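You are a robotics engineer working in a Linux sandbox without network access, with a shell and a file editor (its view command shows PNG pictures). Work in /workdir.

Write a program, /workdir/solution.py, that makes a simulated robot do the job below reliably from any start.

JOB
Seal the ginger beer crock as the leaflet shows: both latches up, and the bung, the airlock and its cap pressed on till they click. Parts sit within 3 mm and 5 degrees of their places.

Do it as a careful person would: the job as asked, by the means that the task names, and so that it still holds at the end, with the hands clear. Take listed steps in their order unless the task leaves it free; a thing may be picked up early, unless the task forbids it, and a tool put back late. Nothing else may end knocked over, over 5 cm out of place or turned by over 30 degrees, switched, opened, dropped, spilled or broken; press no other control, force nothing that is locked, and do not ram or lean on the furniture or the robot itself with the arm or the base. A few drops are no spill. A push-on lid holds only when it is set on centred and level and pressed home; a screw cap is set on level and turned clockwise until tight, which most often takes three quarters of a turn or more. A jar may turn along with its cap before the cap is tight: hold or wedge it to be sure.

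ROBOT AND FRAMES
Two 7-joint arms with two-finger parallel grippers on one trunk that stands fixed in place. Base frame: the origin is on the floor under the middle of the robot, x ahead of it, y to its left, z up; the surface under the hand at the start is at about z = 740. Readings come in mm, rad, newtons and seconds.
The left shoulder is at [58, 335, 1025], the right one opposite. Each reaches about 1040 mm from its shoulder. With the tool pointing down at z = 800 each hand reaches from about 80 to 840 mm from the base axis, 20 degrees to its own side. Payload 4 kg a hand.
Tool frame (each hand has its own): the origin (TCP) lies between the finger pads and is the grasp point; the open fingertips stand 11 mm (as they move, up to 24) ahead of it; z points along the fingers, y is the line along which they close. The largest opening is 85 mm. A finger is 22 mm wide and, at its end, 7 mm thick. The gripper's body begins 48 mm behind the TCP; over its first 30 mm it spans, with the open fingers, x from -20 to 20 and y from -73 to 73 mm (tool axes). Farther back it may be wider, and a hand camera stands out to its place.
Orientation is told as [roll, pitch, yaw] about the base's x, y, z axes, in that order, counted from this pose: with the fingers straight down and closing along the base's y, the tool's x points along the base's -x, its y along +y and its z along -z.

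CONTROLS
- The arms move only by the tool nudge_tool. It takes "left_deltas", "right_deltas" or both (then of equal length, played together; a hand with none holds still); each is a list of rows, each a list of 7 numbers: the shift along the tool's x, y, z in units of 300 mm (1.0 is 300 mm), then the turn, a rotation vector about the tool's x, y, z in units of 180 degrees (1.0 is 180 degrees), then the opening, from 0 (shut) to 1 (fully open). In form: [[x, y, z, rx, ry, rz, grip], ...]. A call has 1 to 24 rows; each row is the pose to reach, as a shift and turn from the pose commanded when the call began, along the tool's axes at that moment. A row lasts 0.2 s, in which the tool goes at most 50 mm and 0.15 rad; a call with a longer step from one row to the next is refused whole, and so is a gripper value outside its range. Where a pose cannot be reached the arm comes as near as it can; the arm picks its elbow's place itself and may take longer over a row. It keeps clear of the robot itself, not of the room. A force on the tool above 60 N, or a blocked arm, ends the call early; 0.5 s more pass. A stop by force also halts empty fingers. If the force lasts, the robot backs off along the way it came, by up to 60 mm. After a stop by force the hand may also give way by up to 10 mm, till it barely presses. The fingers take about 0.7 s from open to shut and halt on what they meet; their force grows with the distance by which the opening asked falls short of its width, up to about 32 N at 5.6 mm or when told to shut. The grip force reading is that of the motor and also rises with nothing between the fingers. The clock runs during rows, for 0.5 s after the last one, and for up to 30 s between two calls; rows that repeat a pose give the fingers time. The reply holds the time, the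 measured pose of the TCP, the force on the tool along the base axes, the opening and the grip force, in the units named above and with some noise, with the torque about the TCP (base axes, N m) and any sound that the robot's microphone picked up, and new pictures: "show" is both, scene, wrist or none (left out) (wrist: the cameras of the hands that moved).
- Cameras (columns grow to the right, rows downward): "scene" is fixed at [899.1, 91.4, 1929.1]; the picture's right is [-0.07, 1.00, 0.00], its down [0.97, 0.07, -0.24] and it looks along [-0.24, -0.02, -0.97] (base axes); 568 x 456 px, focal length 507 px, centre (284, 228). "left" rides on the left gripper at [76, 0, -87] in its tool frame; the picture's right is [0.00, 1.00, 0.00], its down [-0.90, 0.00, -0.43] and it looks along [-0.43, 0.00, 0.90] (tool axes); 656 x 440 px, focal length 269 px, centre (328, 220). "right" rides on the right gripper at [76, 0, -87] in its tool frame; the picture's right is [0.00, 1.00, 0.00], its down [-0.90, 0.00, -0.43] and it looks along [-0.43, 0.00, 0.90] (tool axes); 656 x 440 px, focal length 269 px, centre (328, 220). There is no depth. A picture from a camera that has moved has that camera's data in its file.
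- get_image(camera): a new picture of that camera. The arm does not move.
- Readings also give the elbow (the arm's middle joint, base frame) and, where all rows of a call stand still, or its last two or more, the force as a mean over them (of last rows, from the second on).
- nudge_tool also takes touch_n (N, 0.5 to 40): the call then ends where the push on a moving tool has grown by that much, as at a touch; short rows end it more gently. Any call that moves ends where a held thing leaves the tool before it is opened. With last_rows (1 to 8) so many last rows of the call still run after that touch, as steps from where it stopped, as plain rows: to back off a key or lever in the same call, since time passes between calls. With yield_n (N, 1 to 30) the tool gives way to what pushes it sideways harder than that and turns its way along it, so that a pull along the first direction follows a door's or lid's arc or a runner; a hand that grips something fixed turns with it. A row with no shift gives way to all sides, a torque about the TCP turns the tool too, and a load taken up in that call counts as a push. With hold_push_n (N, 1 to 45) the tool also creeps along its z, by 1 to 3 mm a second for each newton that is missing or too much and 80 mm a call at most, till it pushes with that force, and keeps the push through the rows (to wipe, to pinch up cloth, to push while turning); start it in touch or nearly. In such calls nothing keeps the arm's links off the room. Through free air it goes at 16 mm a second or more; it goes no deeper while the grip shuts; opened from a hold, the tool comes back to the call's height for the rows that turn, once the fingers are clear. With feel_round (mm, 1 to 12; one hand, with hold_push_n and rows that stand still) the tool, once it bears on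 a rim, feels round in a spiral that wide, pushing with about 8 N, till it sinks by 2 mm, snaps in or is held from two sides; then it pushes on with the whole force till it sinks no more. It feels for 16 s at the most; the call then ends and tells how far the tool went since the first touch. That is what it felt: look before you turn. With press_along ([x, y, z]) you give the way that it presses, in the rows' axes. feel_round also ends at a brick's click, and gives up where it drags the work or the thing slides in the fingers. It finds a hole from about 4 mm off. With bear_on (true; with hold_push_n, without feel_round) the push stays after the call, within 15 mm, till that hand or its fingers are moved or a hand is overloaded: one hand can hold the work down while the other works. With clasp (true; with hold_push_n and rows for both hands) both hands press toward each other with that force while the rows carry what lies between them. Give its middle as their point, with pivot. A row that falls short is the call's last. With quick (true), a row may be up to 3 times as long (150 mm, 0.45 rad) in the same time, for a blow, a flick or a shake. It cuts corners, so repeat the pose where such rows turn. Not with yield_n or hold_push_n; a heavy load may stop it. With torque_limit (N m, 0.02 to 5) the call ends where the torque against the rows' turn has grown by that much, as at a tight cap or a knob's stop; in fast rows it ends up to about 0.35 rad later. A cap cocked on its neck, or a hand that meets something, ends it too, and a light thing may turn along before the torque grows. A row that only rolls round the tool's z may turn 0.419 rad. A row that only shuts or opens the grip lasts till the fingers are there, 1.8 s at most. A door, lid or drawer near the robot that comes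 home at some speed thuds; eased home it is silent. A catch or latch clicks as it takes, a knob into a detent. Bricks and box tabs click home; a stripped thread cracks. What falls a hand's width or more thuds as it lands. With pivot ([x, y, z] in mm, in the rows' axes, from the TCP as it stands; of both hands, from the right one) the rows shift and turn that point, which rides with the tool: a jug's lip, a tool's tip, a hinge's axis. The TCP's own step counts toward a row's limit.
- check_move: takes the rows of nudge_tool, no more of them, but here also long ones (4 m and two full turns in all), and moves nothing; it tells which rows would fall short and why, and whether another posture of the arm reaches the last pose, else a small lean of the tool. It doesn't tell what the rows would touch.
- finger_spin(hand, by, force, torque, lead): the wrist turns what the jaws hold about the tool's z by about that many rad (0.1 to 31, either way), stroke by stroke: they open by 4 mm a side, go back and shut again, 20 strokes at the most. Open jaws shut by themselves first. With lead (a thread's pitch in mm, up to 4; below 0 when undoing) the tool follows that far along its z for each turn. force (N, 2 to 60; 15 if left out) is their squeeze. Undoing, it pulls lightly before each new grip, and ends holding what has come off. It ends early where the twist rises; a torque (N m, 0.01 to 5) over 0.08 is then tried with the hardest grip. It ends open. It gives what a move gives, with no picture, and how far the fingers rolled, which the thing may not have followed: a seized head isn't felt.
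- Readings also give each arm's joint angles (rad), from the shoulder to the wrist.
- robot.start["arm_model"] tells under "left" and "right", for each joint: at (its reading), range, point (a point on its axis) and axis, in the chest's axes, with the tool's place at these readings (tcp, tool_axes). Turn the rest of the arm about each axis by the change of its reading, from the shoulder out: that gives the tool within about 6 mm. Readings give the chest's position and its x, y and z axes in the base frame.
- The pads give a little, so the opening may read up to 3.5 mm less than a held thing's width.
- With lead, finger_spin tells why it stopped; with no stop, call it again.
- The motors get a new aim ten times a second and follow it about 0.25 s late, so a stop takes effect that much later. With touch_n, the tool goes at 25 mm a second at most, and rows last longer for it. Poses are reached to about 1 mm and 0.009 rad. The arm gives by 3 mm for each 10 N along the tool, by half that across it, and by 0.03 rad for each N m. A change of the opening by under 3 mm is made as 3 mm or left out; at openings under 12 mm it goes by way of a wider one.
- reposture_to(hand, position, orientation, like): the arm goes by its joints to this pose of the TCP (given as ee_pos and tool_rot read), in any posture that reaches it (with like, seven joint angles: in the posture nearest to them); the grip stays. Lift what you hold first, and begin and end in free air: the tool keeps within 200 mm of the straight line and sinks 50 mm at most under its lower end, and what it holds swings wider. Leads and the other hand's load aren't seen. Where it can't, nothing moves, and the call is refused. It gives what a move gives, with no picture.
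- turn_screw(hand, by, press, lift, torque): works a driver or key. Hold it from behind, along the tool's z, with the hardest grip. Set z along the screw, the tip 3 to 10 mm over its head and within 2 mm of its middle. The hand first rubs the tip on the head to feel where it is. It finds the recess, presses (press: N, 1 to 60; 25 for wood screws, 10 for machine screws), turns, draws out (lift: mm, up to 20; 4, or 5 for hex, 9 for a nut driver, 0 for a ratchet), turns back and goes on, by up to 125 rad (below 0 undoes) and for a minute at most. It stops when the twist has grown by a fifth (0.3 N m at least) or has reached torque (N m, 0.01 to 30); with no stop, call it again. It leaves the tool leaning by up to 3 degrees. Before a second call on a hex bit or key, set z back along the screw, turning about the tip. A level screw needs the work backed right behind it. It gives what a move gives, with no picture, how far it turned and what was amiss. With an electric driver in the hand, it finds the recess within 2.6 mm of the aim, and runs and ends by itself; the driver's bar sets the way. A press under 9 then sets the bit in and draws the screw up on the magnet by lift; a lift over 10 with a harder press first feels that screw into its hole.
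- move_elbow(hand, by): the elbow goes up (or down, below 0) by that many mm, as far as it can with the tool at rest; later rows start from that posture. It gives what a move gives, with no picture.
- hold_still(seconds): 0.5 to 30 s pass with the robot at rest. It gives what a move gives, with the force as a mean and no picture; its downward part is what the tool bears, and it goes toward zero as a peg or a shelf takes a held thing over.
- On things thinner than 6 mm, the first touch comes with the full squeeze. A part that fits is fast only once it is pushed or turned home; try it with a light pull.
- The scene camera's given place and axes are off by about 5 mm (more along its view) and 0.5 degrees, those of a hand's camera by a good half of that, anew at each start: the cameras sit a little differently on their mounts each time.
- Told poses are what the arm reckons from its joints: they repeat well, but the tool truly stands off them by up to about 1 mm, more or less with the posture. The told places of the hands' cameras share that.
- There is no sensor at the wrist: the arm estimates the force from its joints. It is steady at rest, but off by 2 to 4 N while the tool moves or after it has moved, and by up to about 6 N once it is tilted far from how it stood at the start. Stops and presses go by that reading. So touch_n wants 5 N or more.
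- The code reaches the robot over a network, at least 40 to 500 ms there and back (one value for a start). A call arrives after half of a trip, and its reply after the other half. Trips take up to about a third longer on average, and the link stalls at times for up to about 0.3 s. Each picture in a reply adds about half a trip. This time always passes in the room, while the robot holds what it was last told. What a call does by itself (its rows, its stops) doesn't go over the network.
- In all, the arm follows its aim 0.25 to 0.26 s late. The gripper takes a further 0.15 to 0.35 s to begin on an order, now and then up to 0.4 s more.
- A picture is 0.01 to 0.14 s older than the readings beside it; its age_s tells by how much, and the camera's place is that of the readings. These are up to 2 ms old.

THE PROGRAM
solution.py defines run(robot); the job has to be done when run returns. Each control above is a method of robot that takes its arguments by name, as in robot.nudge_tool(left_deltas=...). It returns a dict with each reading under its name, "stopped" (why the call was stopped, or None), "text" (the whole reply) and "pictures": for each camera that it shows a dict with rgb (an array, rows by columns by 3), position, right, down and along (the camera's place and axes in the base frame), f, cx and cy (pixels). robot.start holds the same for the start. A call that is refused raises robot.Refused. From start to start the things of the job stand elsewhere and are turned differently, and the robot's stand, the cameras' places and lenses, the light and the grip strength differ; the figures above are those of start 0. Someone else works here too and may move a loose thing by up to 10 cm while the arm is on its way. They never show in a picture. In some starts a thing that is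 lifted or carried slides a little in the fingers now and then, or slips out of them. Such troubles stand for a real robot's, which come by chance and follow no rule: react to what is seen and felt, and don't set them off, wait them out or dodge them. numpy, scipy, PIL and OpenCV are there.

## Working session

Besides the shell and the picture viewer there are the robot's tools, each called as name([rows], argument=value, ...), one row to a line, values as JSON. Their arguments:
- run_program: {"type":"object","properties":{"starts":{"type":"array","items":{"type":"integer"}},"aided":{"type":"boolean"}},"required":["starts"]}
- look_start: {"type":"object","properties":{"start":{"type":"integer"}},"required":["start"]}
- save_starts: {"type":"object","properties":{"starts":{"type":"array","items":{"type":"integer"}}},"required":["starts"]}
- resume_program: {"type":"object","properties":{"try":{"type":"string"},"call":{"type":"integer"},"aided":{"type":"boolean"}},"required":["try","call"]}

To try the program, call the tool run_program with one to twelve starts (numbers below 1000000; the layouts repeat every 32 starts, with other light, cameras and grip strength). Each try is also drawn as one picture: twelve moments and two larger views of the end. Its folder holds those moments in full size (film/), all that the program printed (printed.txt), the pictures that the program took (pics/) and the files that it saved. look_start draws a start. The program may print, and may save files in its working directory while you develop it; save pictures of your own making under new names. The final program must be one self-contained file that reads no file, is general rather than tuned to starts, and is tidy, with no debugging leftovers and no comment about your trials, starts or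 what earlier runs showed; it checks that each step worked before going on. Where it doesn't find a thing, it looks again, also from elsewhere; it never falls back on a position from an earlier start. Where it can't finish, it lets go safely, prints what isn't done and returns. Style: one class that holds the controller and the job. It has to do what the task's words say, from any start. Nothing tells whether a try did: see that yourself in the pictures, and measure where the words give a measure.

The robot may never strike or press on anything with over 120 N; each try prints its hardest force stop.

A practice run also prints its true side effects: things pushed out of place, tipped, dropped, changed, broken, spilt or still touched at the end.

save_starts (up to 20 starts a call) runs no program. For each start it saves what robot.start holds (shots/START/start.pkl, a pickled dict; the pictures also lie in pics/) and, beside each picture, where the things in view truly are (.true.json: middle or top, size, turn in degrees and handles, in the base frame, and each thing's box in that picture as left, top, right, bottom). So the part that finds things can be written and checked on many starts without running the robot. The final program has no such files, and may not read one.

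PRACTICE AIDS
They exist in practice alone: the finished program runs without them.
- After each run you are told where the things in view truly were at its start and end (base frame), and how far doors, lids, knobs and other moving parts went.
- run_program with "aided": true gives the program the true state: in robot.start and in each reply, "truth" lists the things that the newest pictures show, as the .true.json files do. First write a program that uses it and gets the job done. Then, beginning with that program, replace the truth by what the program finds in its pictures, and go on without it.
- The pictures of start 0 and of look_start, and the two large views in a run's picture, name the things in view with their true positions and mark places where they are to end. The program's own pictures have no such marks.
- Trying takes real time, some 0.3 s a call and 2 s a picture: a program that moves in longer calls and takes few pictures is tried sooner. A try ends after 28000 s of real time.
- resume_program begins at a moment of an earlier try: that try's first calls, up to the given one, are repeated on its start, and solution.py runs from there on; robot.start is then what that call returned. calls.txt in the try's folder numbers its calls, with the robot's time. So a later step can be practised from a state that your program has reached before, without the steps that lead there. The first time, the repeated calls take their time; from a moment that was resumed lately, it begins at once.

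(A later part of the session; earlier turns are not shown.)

View /workdir/m.png

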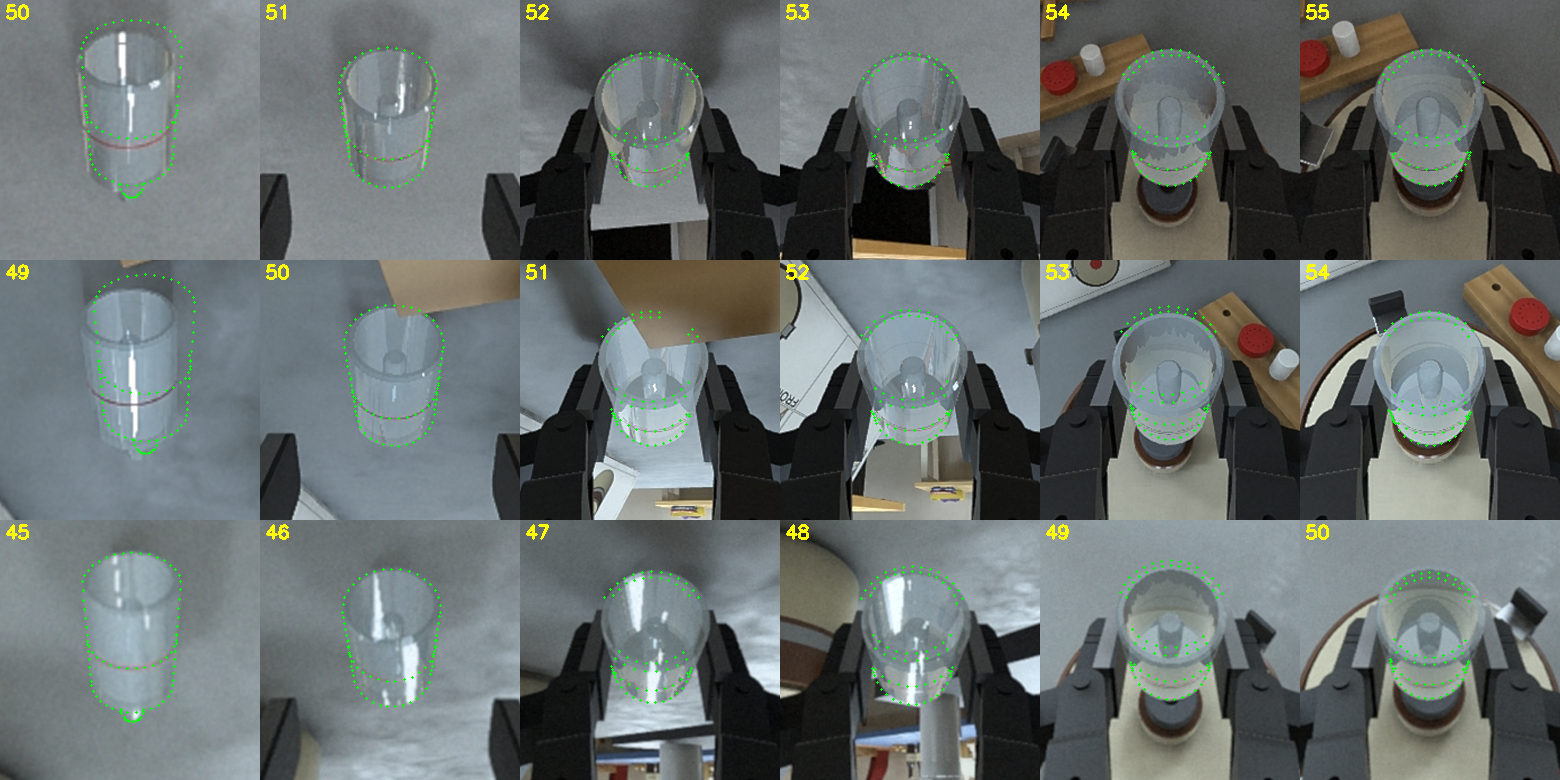

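```bash
cd /workdir; wc -l src/*; cat src/a_head*; cat mk.sh
```

```text
  185 src/a_head.py
  253 src/b_kin.py
  101 src/c_ctl.py
  211 src/d_vis.py
  233 src/d_vis2.py
  229 src/e_track.py
  468 src/f_job.py
 1680 total
"""Seal the ginger beer crock: ring, lid, both latches, bung, airlock, float, cap.

Lengths are in mm and angles in rad. A pose is a 4x4 matrix in the base frame. The pose of a
round part has its origin in the middle of the part's foot and its z along the part's axis.
"""
import itertools
import warnings
from types import SimpleNamespace as Record

import cv2
import numpy as np
from numpy.linalg import inv, norm
from scipy.optimize import least_squares
from scipy.sparse.csgraph import dijkstra
from scipy.spatial.transform import Rotation

HANDS = ("left", "right")
TABLE = 740.0
UP = np.array([0.0, 0.0, 1.0])
DOWN = np.diag([-1.0, 1.0, -1.0, 1.0])
CAMERA = np.array([76.0, 0.0, -87.0])
CAMERA_PITCH = 0.445
FULL_OPEN = 85.0

# The straight edges of a fully open finger that its hand's camera sees, in the tool frame.
FINGER_EDGES = np.array([[(11, 48.95, -24), (11, 48.95, 4)], [(11, 43.8, -24), (11, 43.8, 4)],
                         [(11, 45, -26.6), (11, 48, -26.6)], [(7, 42.5, 10.8), (-6, 42.5, 10.8)],
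                         [(-11, 42.5, 1), (-11, 42.5, -21)]])

# Each round thing is a stack of tubes: (radius, bore, from height, to height).
STACKS = {
    "crock": [(86.0, 71.2, 0.0, 104.0), (86.0, 81.0, 104.0, 117.7)],
    "ring": [(79.5, 72.0, 0.0, 8.0)],
    "lid": [(79.5, 0.0, 0.0, 10.0), (21.0, 0.0, 10.0, 34.0)],
    "bung": [(11.5, 0.0, 0.0, 14.0), (16.0, 0.0, 14.0, 28.0)],
    "airlock": [(5.0, 0.0, 0.0, 22.0), (17.5, 0.0, 22.0, 72.0)],
    "float": [(11.5, 0.0, 0.0, 37.0)],
    "cap": [(21.0, 0.0, 0.0, 15.0)],
}

# The circles that show on each: (radius, height, facing). One that faces up (1) or down (-1)
# shows only against what lies behind it; one with 0 is a change of colour.
CIRCLES = {
    "crock": [(86.0, 117.4, 1), (71.2, 74.0, 0)],
    "ring": [(79.5, 8.0, 1), (79.5, 0.0, -1), (72.0, 8.0, -1), (72.0, 0.0, 1)],
    "lid": [(79.5, 9.3, 0), (21.0, 33.3, 1), (20.8, 33.7, -1), (21.0, 10.0, 0)],
    "bung": [(15.8, 27.6, 1), (5.8, 28.0, 0), (16.0, 13.0, -1), (9.6, 0.0, -1), (5.2, 0.0, 0)],
    "airlock": [(17.5, 71.7, 1), (17.5, 22.2, -1), (4.0, 0.0, -1), (17.6, 47.0, 0)],
    "float": [(11.1, 36.9, 1), (11.4, 0.0, -1)],
    "cap": [(21.0, 14.5, 1), (21.0, 0.0, -1)],
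}
# Fainter ones, which show from close by.
FINE_CIRCLES = {
    "bung": [(15.6, 28.2, -1), (9.6, -0.2, 1)],
    "airlock": [(17.4, 72.2, -1), (15.05, 72.0, 0)],
    "float": [(11.0, 36.9, -1)],
    "cap": [(21.0, 14.5, -1)],
}

# Colours against the table's, as (log red/green, log blue/green, log brightness): mean and spread.
COLOURS = {
    "crock": ((0.26, -0.21, -0.6), (0.11, 0.11, 0.4)),
    "ring": ((0.73, -0.41, -0.42), (0.17, 0.15, 0.35)),
    "lid": ((0.01, -0.09, 0.48), (0.07, 0.07, 0.22)),
    "block": ((0.2, -0.33, -0.15), (0.08, 0.09, 0.3)),
    "bung": ((-0.03, 0.04, -0.68), (0.08, 0.08, 0.3)),
    "airlock": ((-0.07, 0.05, 0.27), (0.06, 0.05, 0.16)),
    "float": ((0.0, -0.02, 0.45), (0.07, 0.06, 0.25)),
    "cap": ((1.08, -0.1, -0.62), (0.22, 0.12, 0.4)),
    "table": ((0.0, 0.0, 0.0), (0.04, 0.04, 0.4)),
    "leaflet": ((0.0, -0.02, 0.5), (0.08, 0.08, 0.27)),
}
# A circle on a part's upper face that has its colour: (radius, height).
FACES = {"ring": (75.7, 8.0), "lid": (55.0, 10.0), "bung": (11.0, 28.0), "float": (5.0, 37.0), "cap": (12.0, 15.0)}

# How each part is fitted. seat: the height of its foot over the crock's when it is in place; depth:
# how far it is lowered after it first meets what takes it; width, middle: the width and height at
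# which it is held; floor: the height on it that the fingertips stay above; squeeze: the opening
# asked; rim: for a part that is dropped in, the height that the fingertips can't pass.
PARTS = {
    "ring": Record(seat=104, depth=12, width=8, middle=4, floor=1, squeeze=0, rim=118),
    "lid": Record(seat=112, depth=6, width=42, middle=26, floor=14, squeeze=0, rim=None),
    "bung": Record(seat=132, depth=14, width=32, middle=23, floor=16, squeeze=0, rim=None),
    "airlock": Record(seat=138, depth=22, width=35, middle=47, floor=25, squeeze=0, rim=None),
    "float": Record(seat=166, depth=22, width=23, middle=33, floor=24, squeeze=20, rim=210),
    "cap": Record(seat=198, depth=12, width=42, middle=9, floor=3, squeeze=0, rim=None),
}
# The small parts, each with the height of the middle of its bulk.
SMALL = {"bung": 16.0, "airlock": 47.0, "float": 18.5, "cap": 7.5}
STEPS = ("ring", "lid", "first latch", "second latch", "bung", "airlock", "float", "cap")
SNAPPING = ("bung", "airlock", "cap")
RING_WALL = 75.7
HOVER = 60.0
SURE = 0.42
ATTEMPTS = 7
BLOCK = np.array([200.0, 60.0, 29.0])
REST = np.array([170.0, 18.0, 12.0])
BOXES = {"block": [BLOCK], "rest": [REST, REST[[1, 0, 2]]]}
BOARD = Record(width=422.0, length=303.0, lean=0.52)
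LATCHES = ("first latch", "second latch")
LATCH = Record(radius=90.5, height=85.0, tab=48.0, open=np.radians(100))


def turn(axis, angle):
    """Poses turned about x, y or z (axis 0, 1 or 2)."""
    angle = np.asarray(angle, float)
    pose = np.zeros(angle.shape + (4, 4)) + np.eye(4)
    i, j = (axis + 1) % 3, (axis + 2) % 3
    pose[..., i, i] = pose[..., j, j] = np.cos(angle)
    pose[..., j, i] = np.sin(angle)
    pose[..., i, j] = -np.sin(angle)
    return pose


def shift(x=0.0, y=0.0, z=0.0):
    """Poses shifted along x, y and z."""
    step = np.stack(np.broadcast_arrays(x, y, z), -1)
    pose = np.zeros(step.shape[:-1] + (4, 4)) + np.eye(4)
    pose[..., :3, 3] = step
    return pose


def pose_of(position, rotation_vector=(0.0, 0.0, 0.0)):
    pose = shift(*position)
    pose[:3, :3] = Rotation.from_rotvec(rotation_vector).as_matrix()
    return pose


def step_of(pose):
    """The shift and the rotation vector of a pose."""
    return pose[:3, 3], Rotation.from_matrix(pose[:3, :3]).as_rotvec()


def apply(pose, points):
    return points @ pose[..., :3, :3].swapaxes(-1, -2) + pose[..., None, :3, 3]


def unit(vectors):
    return vectors / np.maximum(norm(vectors, axis=-1, keepdims=True), 1e-9)


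def round_angles(count):
    return np.arange(count) * 2 * np.pi / count


def circle(radius, height, count):
    angles = round_angles(count)
    return np.stack([radius * np.cos(angles), radius * np.sin(angles), np.full(count, height)], 1)


def hinge(values):
    return np.maximum(values, 0.0)


def fingertip(opening):
    """How far the fingertips stand ahead of the TCP."""
    return np.sqrt(57.15 ** 2 - (opening / 2 - 6) ** 2) - 33.15


class CrockSealer:
    """Plans and runs the arms, finds the things in the pictures and does the job."""

    def __init__(self, robot):
        self.robot = robot
        self.state = robot.start
        self.mount = {}
        self.raised = {camera: np.zeros(3) for camera in HANDS + ("scene",)}
        self.arms = {hand: self.read_arm(hand) for hand in HANDS}
        self.opening = {hand: min(self.width(hand), FULL_OPEN) for hand in HANDS}
        self.aim = {hand: self.tool(hand) for hand in HANDS}
        self.held = dict.fromkeys(HANDS)
        self.things = {}
        self.seated = []
        self.let_go_at = {}
        self.latches = {}
        self.surveyed = False
        self.upset = False
        self.jammed = None
        self.heard = ""
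        self.parked = {}
        self.random = np.random.default_rng(0)
        balls = np.vstack([self.body(hand, self.joints(hand)) for hand in HANDS])
        self.free_y = [min((balls[:, 1] - balls[:, 3]).min(), -425.0),
                       max((balls[:, 1] + balls[:, 3]).max(), 425.0)]

cd /workdir; if [ "$1" = final ]; then cat src/*.py > solution.py; else (cat src/*.py dev/wrap.py; echo "_CFG=dict($1)") > solution.py; fi; python3 -m py_compile solution.py
```

```bash
cd /workdir; cat src/e_track*
```

```text
    # ------------------------------------------------------------------ keeping track of things

    @staticmethod
    def cheapest(plans):
        return min(filter(None, plans), key=lambda plan: plan.cost, default=None)

    @staticmethod
    def vantages(place):
        """Tool poses at a place that point at it from above, upright or leaning, and their costs."""
        leans, azimuths, rolls = np.array(
            [(lean, azimuth, roll) for lean in (0, 0.3, 0.6) for azimuth in round_angles(8 if lean else 1)
             for roll in round_angles(8)]).T
        return shift(*place) @ turn(2, azimuths) @ turn(1, leans) @ turn(2, rolls) @ DOWN, 4 * leans ** 2

    def look_at(self, place):
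        """A closer view of a place, if a hand can get one."""
        tools, costs = self.vantages(place)
        tools = tools @ shift(-25, 0, -np.array([[190], [320]]))
        eyes = apply(tools, CAMERA[None]).reshape(-1, 3)
        hidden = self.blocked(eyes, place + 25 * UP, self.solids(skip=SMALL)).reshape(2, -1)
        costs = costs + 20 * hidden + [[0], [4]] + self.random.uniform(0, 2, hidden.shape)
        plan = self.cheapest(self.choose(hand, tools[..., None, :, :], costs) for hand in HANDS)
        if not plan:
            return []
        self.travel(plan)
        return [self.look(plan.hand)]

    def survey(self, wanted):
        """Look over the table for all that isn't in a hand; look closer for the crock and what is wanted."""
        first = not self.things
        views = [self.prepare(*item) for item in self.robot.start["pictures"].items()] if first else []
        for hand in HANDS:
            self.travel(self.lookout(hand, 0.0, 0.6))
            views.append(self.look(hand))
            self.travel(self.lookout(hand, 0.0, 0.0))
            self.parked[hand] = self.joints(hand)
        views.append(self.look("scene"))
        if wanted in self.let_go_at and wanted not in self.things and not any(self.held.values()):
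            views += self.look_at(np.append(self.let_go_at[wanted][:2], TABLE + 60))
        in_hand = [held.name for held in self.held.values() if held]
        loose = [name for name in ("lid", "ring", "block", "cap", "float", "bung", "airlock")
                 if name not in self.seated + in_hand]
        before = {name: self.things.pop(name) for name in loose if name in self.things}
        scores = {name: self.take_in(name, views) for name in ["leaflet"] * (not self.surveyed) + [self.anchor()] + loose}
        self.surveyed |= scores.get("leaflet", 0) > SURE
        for name in scores:
            if name in (wanted, self.anchor(), "leaflet"):
                self.search(name, views, scores[name])
            elif name in before and scores[name] < SURE:
                self.things[name] = before[name]
        self.surveyed = True

    def search(self, name, views, score):
        """Add closer views, of where a thing seems to be and then of the whole table, until it is found."""
        tour = [np.array([x, y, TABLE]) for x in (550, 800) for y in (0, -330, 330)]
        visited = []
        while (score < SURE or name in self.let_go_at and not visited) and tour and len(visited) < 10:
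            place = self.things[name][:3, 3] if name in self.things else None
            if place is None or any(norm(place - other) < 50 for other in visited):
                place = tour.pop(0)
            visited.append(place)
            views += self.look_at(place)
            score = self.take_in(name, views)
        if score < SURE * 0.7 and name != "leaflet":
            raise InterruptedError(f"the {name} isn't to be seen")

    def anchor(self):
        """The thing by which the crock is best recognised."""
        return "lid" if "lid" in self.seated else "crock"

    def take_in(self, name, views):
        """Search for a thing and note its pose; gives how sure that is."""
        found = self.find_leaflet(views) if name == "leaflet" else self.find(name, views)
        if found.score < SURE / 2:
            return found.score
        if name == self.anchor():
            self.things.setdefault("crock", found.pose)
            self.move(name, shift(*(found.pose - self.things[name])[:2, 3]))
            self.find_latches(views, 5)
        else:
            self.things[name] = found.pose
            if name == "ring" and name not in self.let_go_at and found.pose[2, 3] > TABLE + 6:
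                crosses = shift(*found.pose[:2, 3], TABLE) @ turn(2, round_angles(120)[:30])
                self.things["rest"] = self.agree("rest", crosses, views, 8).pose
        return found.score

    def move(self, name, change):
        """Note a move of a thing, and of all that goes with it."""
        stack = ["crock"] + self.seated
        for other in stack if name in stack or name in LATCHES else [name]:
            self.things[other] = change @ self.things[other]

    def seat(self, name):
        return self.things["crock"] @ shift(z=PARTS[name].seat)

    def lying(self, name):
        return name in SMALL and abs(self.things[name][2, 2]) < 0.7

    def pose(self, name):
        return self.latch_pose(name, self.latches[name]) if name in LATCHES else self.things[name]

    def locate(self, names, view):
        """Measure things that stand together, about where they were last seen; gives how sure that is.

        A view from the side doesn't tell how far away the crock is.
        """
        pose = self.pose(names[0])
        lying = self.lying(names[0])
        ends = [0, 180] if names[0] in ("bung", "airlock") else [0]
        degrees = np.add.outer(ends, np.arange(-15, 16, 5)).ravel() if lying else np.zeros(1)
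        if names[-1] in LATCHES:
            degrees = np.arange(-5, 5.1, 1.0)
        turns = self.swivels(names[0], pose, degrees) @ inv(pose)
        sight = (self.pose(names[-1]) - self.eye(view))[:3, 3]
        steep = -unit(sight)[2] > 0.5
        offsets = self.flat_offsets(14, np.clip(norm(sight) / view.f, 0.8, 2))
        heading = turn(2, np.arctan2(sight[1], sight[0]))
        offsets = apply(heading, offsets if steep or names[0] in SMALL else offsets[offsets[:, 0] == 0])
        seen = dict.fromkeys(names + ["crock"] * (names[0] in self.seated))
        scores = np.array([self.backing([self.outline(name, turned @ self.pose(name), view) for name in seen],
                                        view, offsets) for turned in turns])
        best = np.unravel_index((scores - 0.035 * norm(offsets, axis=1).clip(1.5, 6)).argmax(), scores.shape)
        if scores[best] < SURE * (0.5 if "airlock" in names or "bung" in names[1:] else 0.8):
            raise InterruptedError(f"the {names[0]} isn't where it was")
        self.move(names[0], shift(*offsets[best[1]]) @ turns[best[0]])

        frame, turning = shift(*self.pose(names[-1])[:3, 3]) @ heading, 0.1 if lying else 0.02 * (len(turns) > 1)
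        slack = (3, 3, 0, 0, 0, turning) if names[0] in SMALL else (steep, 1, 0.3, 0.002, 0.002, turning)
        askew = names[0] in self.let_go_at and names[0] not in SMALL
        change = self.fit({name: self.pose(name) for name in names}, view, frame,
                          (3, 3, 3, 0.04, 0.04, 0) if askew else slack)
        offset, rotation = step_of(inv(frame) @ change @ frame)
        self.move(names[0], change if askew else frame @ pose_of(offset * [1, 1, 0], rotation * UP) @ inv(frame))
        return scores[best]

    def check_way_up(self, name, view):
        """A small part may have come to stand on its head: the bung's outline tells, and the others' open ends."""
        pose, (radius, _, _, length) = self.things[name], STACKS[name][-1]
        other = pose @ shift(z=length) @ turn(1, np.pi)
        if name == "bung":
            self.things[name] = self.agree(name, [pose, other], [view], 8).pose
            return
        end = self.flat_offsets(0.8 * radius, 1.0) + np.maximum(pose, other)[:3, 3]
        dark, light = np.percentile(self.sample(view.smooth, self.project(view, end))[:, 0], [12, 70])
        if (light > 1.33 * dark) == (pose[2, 2] > 0):
            self.things[name] = other

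    def locate_crock(self, view):
        self.locate([self.anchor()] + [name for name in self.seated[2:] if name != "float"][-1:], view)

    def calibrate(self, hand):
        """Take views of the crock from all round, to find how the hand's camera really sits."""
        top = max(self.things[part][2, 3] + STACKS[part][-1][3] for part in ["crock"] + self.seated)
        tools, costs = self.vantages([*self.things["crock"][:2, 3], top])
        x, y, z, roll = np.transpose([(0, 45, -190, -0.9), (-30, -45, -190, 0), (0, 0, -190, 0.9),
                                      (10, 25, -70, 0.9), (15, 0, -70, 0), (10, -25, -70, -0.9)])
        plan = (self.choose(hand, tools[:, None] @ turn(2, roll) @ shift(x, y, z), costs, FULL_OPEN)
                or self.lookout(hand, 0.0, 0.6))
        self.set_opening(hand, FULL_OPEN)
        self.travel(plan)
        views = [self.look(hand)]
        for tool in plan.tools[1:]:
            self.expect(self.glide(hand, tool))
            views.append(self.look(hand))
        try:
            self.fit_mount(hand, views)
        except InterruptedError:
            self.mount.pop(hand, None)
            raise

    def fit_mount(self, hand, views):
        """Fit the camera's mount and the arm's error in height to the open fingers and the crock in the views."""
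        blend = np.mean([view.picture["rgb"] for view in views], 0)
        own, tool = self.prepare(hand, dict(views[-1].picture, rgb=blend), masked=False), self.tool(hand)
        axes = own.told[:3, :3]
        found = self.agree("fingers", shift(*np.outer(axes[:, 2], np.arange(-16, 17, 1.5))) @ tool, [own], 9, axes)
        seen = self.fit({"fingers": found.pose}, own, tool, [5, 5, 5, 0.004, 0.004, 0.004]) @ found.pose
        fingers = [self.trace("fingers", seen, own, 1.5)] * 4
        rough = self.mount[hand] = inv(own.told) @ tool @ inv(seen) @ own.told

        name, traces = self.anchor(), []
        for view in views:
            self.locate([name], view)
            traces.append(self.trace(name, self.things[name], view, 2.0))
        slack = np.array([2, 2, 2, 0.006, 0.006, 0.006, 20, 20, 1.0])

        def residuals(values):
            offset, rotation, moved = (values * slack).reshape(3, 3)
            self.mount[hand] = rough @ pose_of(offset, rotation)
            return np.concatenate([0.5 * values, self.misfit(fingers, tool),
                                   self.misfit(traces, shift(*moved) @ self.things[name])])

        values = least_squares(residuals, np.zeros(9), loss="soft_l1", f_scale=0.5, max_nfev=25).x
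        if found.score < SURE or np.sqrt(np.mean(residuals(values) ** 2)) > 1.2:
            raise InterruptedError("the views of the crock don't agree")
        x, y, z = (values * slack)[6:]
        self.move(name, shift(x, y))
        self.find_latches(views, 1.5)
        self.raised[hand] = -z * UP
        self.aim[hand] = shift(z=-z) @ self.aim[hand]

    def check_hold(self, hand, view):
        """Measure how the part lies in the fingers; most likely it has stayed, or slid downward."""
        held, tool = self.held[hand], self.tool(hand)
        name = held.name
        if not self.gripping(hand, name):
            raise InterruptedError(f"the {name} has slipped out")
        if name in SMALL:
            view = self.prepare(hand, view.picture, masked=False)
        squashed = min(self.width(hand) / PARTS[name].width, 1) if name == "bung" else 1
        pose = tool @ np.diag([1, squashed, 1, 1]) @ held.pose
        pads = tool @ shift(z=fingertip(self.width(hand)) - 8)
        degrees = np.arange(-12, 13, 2)
        swings = pads @ turn(1, np.radians(degrees)) @ inv(pads)
        slides = self.flat_offsets(13, 0.5)[:, [0, 2, 1]]
        ways = unit(np.linspace(held.down, -tool[2, :3], 7) * [1, 0, 1])
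        along = hinge(slides @ ways.T).max(1)
        across = np.sqrt(hinge((slides ** 2).sum(1) - along ** 2))
        doubt = 0.005 * (along + across) + 0.01 * np.abs(degrees)[:, None]
        if name in SMALL:
            doubt += 0.03 * hinge(along - 7.5) + 0.035 * across
        slides = slides @ tool[:3, :3].T
        scores = self.match(name, swings @ pose, view, slides)[0]
        swing, slide = np.unravel_index((scores - doubt).argmax(), doubt.shape)
        change = shift(*slides[slide]) @ swings[swing]
        if name not in SMALL:
            change = self.fit({name: change @ pose}, view, pads, (1, 0.7, 1, 0.01, 0.02, 0)) @ change
        held.pose, held.down = inv(tool) @ change @ tool @ held.pose, -tool[2, :3]
```

```bash
cd /workdir; cat src/f_job*
```

```text
    # ------------------------------------------------------------------ handling parts

    @staticmethod
    def expect(stopped):
        if stopped:
            raise InterruptedError(stopped)

    def gripping(self, hand, name):
        part = PARTS[name]
        return max(part.squeeze + 1.2, 0.6 * part.width) < self.width(hand)

    @staticmethod
    def grips(name, leans, lying, middle=None, floor=None):
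        """Tool poses in a part's frame that hold it across its axis and lean from it by these angles.

        They aim at the height middle, but keep the fingertips above floor, and off what the part rests on.
        """
        part, sine, cosine = PARTS[name], np.abs(np.sin(leans)), np.abs(np.cos(leans))
        middle, floor = middle or part.middle, floor or part.floor
        if name == "ring":
            walls = shift(0, np.array([1, -1, 1, -1]) * RING_WALL, floor + np.array([0, 0, 2, 2]))
            return (walls[:, None] @ turn(1, leans) @ DOWN @ shift(z=-fingertip(part.width))).reshape(-1, 4, 4)
        from_top = np.abs(leans) <= np.pi / 2
        end, sign = np.where(from_top, floor, STACKS[name][-1][3] - 2.5), np.where(from_top, 1, -1)
        room = np.maximum(sign * (middle - end), 11 * sine + 7 * cosine)
        depth = np.minimum(12, (room - 11 * sine + 0.12) / np.maximum(cosine, 0.01))
        if lying:
            depth = np.minimum(depth, (part.width / 2 - 3.5 - 11 * cosine) / np.maximum(sine, 0.01))
        return shift(z=end + sign * room) @ turn(1, leans) @ DOWN @ shift(z=depth - fingertip(part.width))

    @staticmethod
    def approaches(grasps):
        """For tool poses at a grasp: the poses high above it, just behind it, at it and lifted."""
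        hover = grasps @ shift(z=-HOVER)
        return np.stack([shift(z=80) @ hover, hover, grasps, shift(z=110) @ grasps], -3)

    def releases(self, name, grips):
        """For grips on an upright part: the tool poses at which it is let go in its place."""
        part, crock = PARTS[name], shift(*self.things["crock"][:3, 3])
        if not part.rim:
            return crock @ shift(z=part.seat) @ grips
        tips = (grips @ shift(z=fingertip(part.width)))[..., :3, 3]
        lowest = tips[..., 2] - 11 * np.abs(grips[..., 2, 0])
        if name == "ring":
            # Its far side is dipped into the mouth first.
            wall = turn(2, np.arctan2(tips[..., 1], tips[..., 0])) @ shift(RING_WALL)
            grips = wall @ turn(1, -0.06) @ inv(wall) @ grips
        return crock @ shift(z=np.maximum(part.rim + 2 - lowest, part.seat)) @ grips

    def placings(self, name, grips):
        """For each grip and way round: the poses to look at a part's place, over it, in it and drawn back."""
        last, depth = self.releases(name, turn(2, round_angles(24)) @ grips[..., None, :, :]), PARTS[name].depth
        peek = shift(z=depth + 45) @ last @ shift(y=110 * (name == "lid"))
        return np.stack([peek, shift(z=depth + 6) @ last, last, last @ shift(z=-HOVER)], -3)

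    def plan_pick(self, hand, name):
        """The best way for a hand to take a part so that it can then put it in its place."""
        pose, opening = self.things[name], PARTS[name].width + 22
        lying = self.lying(name)
        if lying and name != "airlock":
            return None
        leans = np.radians([0, 10, 20, 32] if not lying else [32, 45, 58, 72, 82, 90])
        leans = np.union1d(leans, -leans)
        grips = self.grips(name, leans, lying)
        spun = turn(2, round_angles(2 if lying else 24)) @ grips[:, None]
        tools = self.approaches(pose @ spun)
        taking, first = self.rate(hand, tools, opening, skip=(name,))
        placing, second = self.rate(hand, self.placings(name, grips), opening, skip=(name,))
        awkward = 4 * (np.abs(leans) - 0.9) ** 2 if lying else 8 * np.abs(leans)
        awkward = awkward + 3 * (lying & (leans < 0))
        awkward = np.resize(awkward, len(grips)) + 0.5 * (name == "ring") * (grips[:, 2, 3] - grips[:, 2, 3].min())
        costs = (taking + awkward[:, None] + self.effort(self.joints(hand), first)
                 + (placing[:, None] + self.effort(first[:, :, None], second[:, None])).min(-1))
        best = np.unravel_index(costs.argmin(), costs.shape)
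        if np.isfinite(costs[best]):
            return Record(hand=hand, cost=costs[best], tools=tools[best], angles=first[best],
                          grip=spun[best], opening=opening, skew=0)
        return None

    def plan_fetch(self, hand, name):
        """The best way for a hand to take a part by any grip, only to lay it down anew or to right it.

        The jaws may close on a lying part askew, and so turn it square.
        """
        pose, (_, _, low, high) = self.things[name], STACKS[name][-1]
        lying, upright = self.lying(name), pose[2, 2] > 0.7 or name not in SMALL
        leans = np.radians(np.arange(0, 61, 15) if upright else np.arange(45, 136, 15) if lying else [120, 135])
        heights = ((low + high) / 2, low + 2.5) if name in SMALL else ()
        spins = np.radians([0, 10, -10, 180, 190, 170]) if lying else round_angles(24)
        across = turn(2, spins)[:, None] @ self.grips(name, np.append(leans, -leans), not upright, *heights)
        options = [(across, PARTS[name].width + 22, skew) for skew in ([0, 12, -12, 24, -24] if lying else [0])]
        if lying and name == "airlock":
            ends = turn(2, round_angles(36))[:, None] @ turn(0, np.array([1, -1]) * np.pi / 2) @ DOWN
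            options.append((shift(z=high / 2) @ ends @ shift(z=8 - fingertip(high)), FULL_OPEN, 0))
        plans = []
        for grips, opening, skew in options:
            squared = self.swivels(name, pose, skew)
            cannot_stand = lying and name != "airlock" and grips[..., 2, 2] > -0.7
            costs = ((squared @ grips)[..., 2, :3] @ [-1.5, 0, 5] + 25 * cannot_stand + abs(skew) / 4
                     + 3 * (opening == FULL_OPEN))
            plan = self.choose(hand, self.approaches(squared @ grips), costs, opening, skip=(name,))
            if plan:
                plans.append(Record(**vars(plan), grip=grips[plan.index], opening=opening, skew=skew))
        return self.cheapest(plans)

    def pick(self, name, plan):
        """Take a part and lift it; gives False if it turns out to lie the other way round."""
        hand = plan.hand
        self.set_opening(hand, plan.opening)
        self.travel(plan)
        for step in (1, 2):
            axis, view = self.things[name][:3, 2], self.look(hand)
            self.locate([name], view)
            if step == 1 and self.upset and name in SMALL and name != "airlock" and not self.lying(name):
                self.check_way_up(name, view)
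            if axis @ self.things[name][:3, 2] < 0:
                return False
            squared = self.swivels(name, self.things[name], plan.skew)
            tools = self.approaches(squared @ plan.grip)
            if step == 1:
                self.expect(self.glide(hand, tools[1]))
        self.expect(self.glide(hand, tools[2] @ shift(z=-35)) or self.glide(hand, tools[2], pace=5, touch_n=12))
        self.set_opening(hand, PARTS[name].squeeze)
        if not self.gripping(hand, name):
            self.set_opening(hand, plan.opening)
            raise InterruptedError(f"the fingers missed the {name}")
        del self.things[name]
        pose = inv(self.tool(hand)) @ squared
        self.held[hand] = Record(name=name, pose=shift(y=(inv(plan.grip) - pose)[1, 3]) @ pose,
                                 down=-self.tool(hand)[2, :3])
        self.check_hold(hand, self.look(hand))
        self.expect(self.glide(hand, shift(z=25) @ self.aim[hand], pace=8) or self.glide(hand, tools[3], pace=25))
        self.check_hold(hand, self.look(hand))
        return True

    def shove(self, name):
        """Push a small part that no grip reaches out to where there is more room."""
        pose, (radius, _, _, high) = self.things[name], STACKS[name][-1]
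        middle, ways = (pose @ [0, 0, SMALL[name], 1])[:3], circle(1.0, 0.0, 16)
        tip = middle + (9 - (radius if self.lying(name) else high / 2)) * UP
        behind = radius + 18 + np.abs(ways @ pose[:3, 2]) * hinge(high / 2 - radius)
        tools, costs = self.vantages(tip)
        first, midway, last = (shift(*(ways * far).T)[:, None] @ tools @ shift(z=-fingertip(0))
                               for far in (-behind[:, None], 0, 40))
        room = np.min(self.distances(middle + 70 * ways, self.solids(skip=(name,))), 0).clip(0, 80)
        costs = costs + (norm(middle + 70 * ways - [550, 0, TABLE], axis=1) / 12 - room / 6)[:, None]
        tools = np.stack([shift(z=120) @ first, first, midway, last], -3)
        plan = self.cheapest(self.choose(hand, tools, costs + self.rate(hand, tools[..., 1:2, :, :], 0)[0], 0, (name,))
                             for hand in HANDS if hand in self.mount)
        if plan:
            self.set_opening(plan.hand, 0)
            self.travel(plan)
            self.let_go_at[name], self.upset = self.things.pop(name)[:3, 3], True
            self.glide(plan.hand, plan.tools[1], plan.tools[3], pace=4, touch_n=10)

    def over_crock(self, hand, rise):
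        """The tool pose, nearest to the present one, that is so far over where the part is let go."""
        held = self.held[hand]
        part = self.aim[hand] @ held.pose
        righting = Rotation.align_vectors([UP], [part[:3, 2]])[0].as_rotvec()
        grip = pose_of(np.zeros(3), righting) @ shift(*-part[:3, 3]) @ self.aim[hand]
        return shift(z=rise) @ self.releases(held.name, grip)

    def push(self, hand, force, rows=6, **options):
        """Press straight down with a force."""
        down = (self.tool(hand)[:3, :3].T @ -UP).tolist()
        return self.stay(hand, rows, hold_push_n=force, press_along=down, **options)

    def press(self, hand):
        """Press harder and harder until the part snaps in, then ease off; gives whether it did."""
        for force in (22, 29, 36):
            if "snap" not in self.heard:
                self.expect(self.push(hand, force, rows=8))
        self.push(hand, 2, rows=10)
        return "snap" in self.heard

    def let_go(self, hand):
        """Open the fingers and draw the hand back."""
        held, self.held[hand] = self.held[hand], None
        self.things[held.name] = self.tool(hand) @ held.pose
        self.let_go_at[held.name] = self.things[held.name][:3, 3]
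        self.set_opening(hand, self.width(hand) + 12)
        self.expect(self.glide(hand, self.aim[hand] @ shift(z=-HOVER), pace=15))

    def set_down(self, hand):
        """Lay the held part on a free spot of the table that is easy to reach."""
        held = self.held[hand]
        spots = self.table_grid(60.0, TABLE)[3:-5, 5:-5].reshape(-1, 3)
        room = np.min(self.distances(spots + 20 * UP, self.solids()), 0) - STACKS[held.name][-1][0]
        costs = norm(spots[:, :2] - [500, self.arms[hand].side * 280], axis=1) / 60 + hinge(150 - room) / 10
        best = np.argsort(np.where(room > 50, costs, np.inf))[:6]
        ways = np.vstack(self.ways_to_rest(held.name))
        poses = shift(*spots[best].T)[:, None, None] @ ways[:, None]
        tools = poses @ turn(2, round_angles(24)) @ inv(held.pose)
        costs = costs[best, None, None] + 5 * tools[..., 2, 2] - 30 * poses[..., 2, 2]
        if held.name in SMALL:
            # A lying part is best taken up again by a hand that leans toward its top.
            again = turn(2, np.array([0, np.pi])) @ self.grips(held.name, np.radians([-45, 45]), True)
            costs += 2 * self.rate(hand, self.approaches(poses @ again), 60)[0].min(-1, keepdims=True).clip(0, 12)
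        plan = self.choose(hand, np.stack([shift(z=130) @ tools, tools, tools @ shift(z=-HOVER)], -3), costs,
                           min(self.width(hand) + 12, FULL_OPEN))
        if not plan:
            raise InterruptedError(f"no room to lay the {held.name} down")
        self.travel(plan)
        self.check_hold(hand, self.look(hand))
        self.expect(self.glide(hand, shift(z=25) @ plan.tools[1], pace=25))
        self.glide(hand, shift(z=-5) @ plan.tools[1], pace=3, touch_n=6)
        self.push(hand, 2)
        self.let_go(hand)
        self.things[held.name] = poses[plan.index[:2]][0]
        self.locate([held.name], self.look(hand))

    def place(self, hand):
        """Put the held part in its place on the crock."""
        name = self.held[hand].name
        part = PARTS[name]
        plan = self.choose(hand, self.placings(name, inv(self.held[hand].pose)), opening=part.width + 12)
        if not plan:
            self.set_down(hand)
            raise InterruptedError(f"the {name} can't be put in as it was held")
        self.travel(plan)
        for _ in range(3):
            for step in range(2):
                view = self.look(hand)
                self.check_hold(hand, view)
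                if step == 0 or name != "lid":
                    self.locate_crock(view)
                if step == 0:
                    self.expect(self.glide(hand, self.over_crock(hand, part.depth + 30)))
                self.expect(self.glide(hand, self.over_crock(hand, part.depth + 6), pace=15))
            if self.insert(hand):
                if "snap" not in self.heard and name != "lid":
                    self.locate_crock(self.look(hand))
                self.let_go(hand)
                return
            self.expect(self.glide(hand, shift(z=25) @ self.aim[hand], pace=10) or self.glide(hand, plan.tools[0]))
        self.set_down(hand)
        raise InterruptedError(f"the {name} doesn't go in")

    def insert(self, hand):
        """Lower the held part into its place and press it if it snaps; gives whether it went in."""
        name = self.held[hand].name
        part, release = PARTS[name], self.over_crock(hand, 0)

        def within(height):
            if not self.gripping(hand, name):
                raise InterruptedError(f"the {name} has slipped out")
            return (self.tool(hand) - self.over_crock(hand, 0))[2, 3] < height

        self.heard, entered = "", 0.6 * part.depth
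        touched = self.glide(hand, shift(z=0 if part.rim else -9) @ release, pace=3, touch_n=7)
        if part.rim or not touched:
            return bool(part.rim) and within(entered)
        if name in SNAPPING:
            self.push(hand, 15, rows=8)
        if not within(entered):
            self.push(hand, 15 if name in SNAPPING else 8, feel_round=5)
        if name in SNAPPING and within(entered) and not self.press(hand):
            self.check_hold(hand, self.look(hand))
        return "snap" in self.heard or within(3.6)

    def press_home(self, name):
        """Press with the fingertips on a part that stands loose in its place."""
        opening = 2 * STACKS[name][-1][0] - 9 if name == "airlock" else 0
        top = self.things[name] @ [0, 0, STACKS[name][-1][3], 1]
        tools, costs = self.vantages(top[:3])
        tools = tools @ shift(z=-fingertip(opening))
        ways = np.stack([shift(z=90) @ tools, shift(z=10) @ tools, shift(z=-8) @ tools], 1)
        plan = self.prepare_hand(lambda hand, _: self.choose(hand, ways, 10 * costs, opening, skip=SMALL), name)
        if not plan:
            raise InterruptedError(f"the {name} is out of reach")
        hand = plan.hand
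        self.set_opening(hand, opening)
        self.travel(plan)
        self.locate_crock(self.look(hand))
        aside = shift(*(self.things["crock"][:2, 3] - top[:2]))
        self.expect(self.glide(hand, aside @ plan.tools[1], pace=20))
        self.heard = ""
        if self.glide(hand, aside @ plan.tools[2], pace=3, touch_n=7):
            self.press(hand)
        sunk = (self.tool(hand) @ [0, 0, fingertip(opening), 1])[2] - STACKS[name][-1][3] - self.seat(name)[2, 3]
        self.expect(self.glide(hand, plan.tools[0], pace=20))
        if "snap" not in self.heard and abs(sunk) > 2.5:
            self.jammed = name
            raise InterruptedError(f"the {name} doesn't snap in")
        return hand

    def confirm(self, name, hand):
        """See that a part sits in its place."""
        self.set_opening(hand, FULL_OPEN)
        view = self.look(hand)
        if name in SMALL:
            self.locate_crock(view)
            found = self.agree(name, shift(z=np.array([0, 0, 12, 24])) @ self.seat(name), [view], 3)
            right = "snap" in self.heard or found.index == 0 and found.score > SURE * 0.6
        else:
            tilts, ways = np.radians([0, 2, 4, 6, 9, 12, 16])[:, None], turn(2, round_angles(12))
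            propped = shift(z=RING_WALL * np.sin(tilts)) @ ways @ turn(1, tilts) @ inv(ways)
            found = self.agree(name, self.seat(name) @ propped.reshape(-1, 4, 4), [view], 4)
            pose = self.fit({name: found.pose}, view, found.pose, (2, 2, 1, 0.02, 0.02, 0)) @ found.pose
            right = (found.score * self.tint(name, pose, [view]) > SURE and norm(pose[:2, 2]) < 0.03
                     and abs((pose - self.seat(name))[2, 3]) < 3.5)
        if not right:
            self.things.pop(name, None)
            self.upset = True
            raise InterruptedError(f"the {name} doesn't sit right")
        self.things[name] = self.seat(name)
        self.seated.append(name)
        self.let_go_at.pop(name, None)

    def prepare_hand(self, planner, name):
        """The better hand's plan, made anew if that hand's camera has first to be calibrated."""
        plan = self.cheapest(planner(hand, name) for hand in HANDS)
        if plan and plan.hand not in self.mount:
            self.calibrate(plan.hand)
            return planner(plan.hand, name)
        return plan

    def fetch(self, name):
        """Take a part so that it can be put in its place, laying it down anew if need be; gives the hand."""
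        for _ in range(7):
            direct = self.prepare_hand(self.plan_pick, name)
            plan = direct or self.prepare_hand(self.plan_fetch, name)
            if not plan:
                break
            if self.pick(name, plan):
                if direct:
                    return plan.hand
                self.set_down(plan.hand)
        if name in SMALL:
            self.shove(name)
        raise InterruptedError(f"the {name} is out of reach")

    def in_place(self, name):
        """Whether a part that isn't held seems to have dropped into its place."""
        offset = inv(self.seat(name)) @ self.things[name]
        return norm(offset[:2, 3]) < 5 and offset[2, 3] < 9 and offset[2, 2] > np.cos(0.05)

    def fit_part(self, name):
        hand = next((hand for hand, held in self.held.items() if held), None)
        self.heard = ""
        if not hand and name not in self.things:
            raise InterruptedError(f"the {name} hasn't been seen yet")
        if hand or name == self.jammed or not self.in_place(name):
            self.jammed = None
            hand = hand or self.fetch(name)
            self.place(hand)
        if name in SNAPPING and "snap" not in self.heard:
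            hand = self.press_home(name)
        for view in [] if hand else self.look_at(self.seat(name)[:3, 3]):
            hand = view.camera
        if not hand:
            raise InterruptedError(f"the {name} can't be looked at")
        self.confirm(name, hand)

    # ------------------------------------------------------------------ latches

    def latch_path(self, name, first, last, side, roll):
        """Tool poses that carry a latch's tab up till it is shut.

        The tool leans outward by the first angle, in the end by the last, and along the hinge by side.
        """
        angles = np.linspace(self.latches[name], np.radians(3), 17)
        leans = np.linspace(first, last, 17, axis=-1)
        tabs = self.latch_pose(name, angles) @ shift(z=LATCH.tab) @ turn(1, leans - angles)
        return tabs @ (turn(0, side) @ turn(2, roll))[..., None, :, :] @ DOWN @ shift(z=8 - fingertip(26))

    def plan_latch(self, hand, name):
        ways = np.radians([(first, first + change, side, roll) for first in range(-36, 37, 12) for change in (-12, 0, 12)
                           for side in (-16, -8, 0, 8, 16) for roll in (0, 180)])
        path = self.latch_path(name, *ways.T)
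        tools = np.concatenate([self.approaches(path[:, 0])[:, :3], path[:, 4::4], path[:, -1:] @ shift(z=-HOVER)], 1)
        costs = ways ** 2 @ [4, 4, 100, 0] + 2 * (hand not in self.mount)
        plan = self.choose(hand, tools, costs, 48, skip=(name,))
        if plan:
            plan.way = ways[plan.index]
        return plan

    def latch_angle(self, name, view):
        """How far a latch stands open, by one view and a second from elsewhere."""
        angles = np.radians(np.arange(0, 106, 5))
        views = [view] + self.look_at(self.latch_pose(name, 0.0)[:3, 3])
        return angles[self.agree(name, self.latch_pose(name, angles), views, 2).index]

    def close_latch(self, name):
        plan = self.prepare_hand(self.plan_latch, name)
        if not plan:
            raise InterruptedError(f"the {name} is out of reach")
        hand = plan.hand
        self.set_opening(hand, 48)
        self.travel(plan)
        for step in (1, 2):
            view = self.look(hand)
            self.locate(["lid", "crock", name], view)
            path = self.latch_path(name, *plan.way)
            self.expect(self.glide(hand, path[0] @ shift(z=-HOVER if step == 1 else -25)))
        self.expect(self.glide(hand, path[0], pace=5, touch_n=12))
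        self.set_opening(hand, 23.5)
        self.heard = ""
        if not self.glide(hand, *path[1:]) and "click" not in self.heard:
            inward = unit((self.things["crock"] - path[-1])[:3, 3] * [1, 1, 0])
            self.set_opening(hand, 20)
            self.glide(hand, shift(*(7 * inward + 1.5 * UP)) @ self.aim[hand], pace=2, touch_n=25)
        before, self.latches[name] = self.latches[name], 0.0
        self.set_opening(hand, 44)
        self.expect(self.glide(hand, self.aim[hand] @ shift(z=-HOVER), pace=15))
        if "click" not in self.heard:
            self.latches[name] = self.latch_angle(name, self.look(hand))
            if max(before, self.latches[name]) > 0.1:
                raise InterruptedError(f"the {name} hasn't clicked")
            self.latches[name] = 0.0

    # ------------------------------------------------------------------ the job

    def recover(self, step, thorough):
        """Get clear of the work, see what is still in the hands and look at everything again.

        With a part in the hand, a look at the crock from where it is may be enough.
        """
        for hand, held in self.held.items():
            if held and not self.gripping(hand, held.name):
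                self.let_go_at[held.name] = (self.tool(hand) @ held.pose)[:3, 3]
                self.held[hand], self.upset = None, True
            if self.tool(hand)[2, 3] < TABLE + 270:
                self.glide(hand, shift(z=60) @ self.aim[hand], pace=20)
        for hand, held in self.held.items():
            if held and not thorough and self.take_in(self.anchor(), [self.look(hand), self.look("scene")]) > SURE:
                return
        self.survey(step)

    def do(self, step):
        """Do a step, and after any trouble look again and retry it; gives whether it was done."""
        for attempt in range(ATTEMPTS):
            try:
                if attempt or not self.things:
                    self.recover(step, thorough=attempt % 2 == 0)
                if step in LATCHES:
                    self.close_latch(step)
                else:
                    self.fit_part(step)
                return True
            except (InterruptedError, self.robot.Refused) as trouble:
                print(f"{step}: {trouble}")
        return False

    def stand_clear(self):
        """Lay down whatever is held and take both hands away."""
        for hand in sorted(HANDS, key=lambda hand: not self.held[hand]):
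            for _ in range(3):
                try:
                    if self.held[hand] and self.gripping(hand, self.held[hand].name):
                        self.set_down(hand)
                    self.held[hand] = None
                    self.park(hand)
                    break
                except (InterruptedError, self.robot.Refused):
                    self.glide(hand, shift(z=40) @ self.aim[hand], pace=20)

    def run(self):
        left = list(STEPS)
        while left and self.do(left[0]):
            left.pop(0)
        self.stand_clear()
        print("Not done: " + ", ".join(left) + "." if left else "The crock is sealed.")


def run(robot):
    CrockSealer(robot).run()
```

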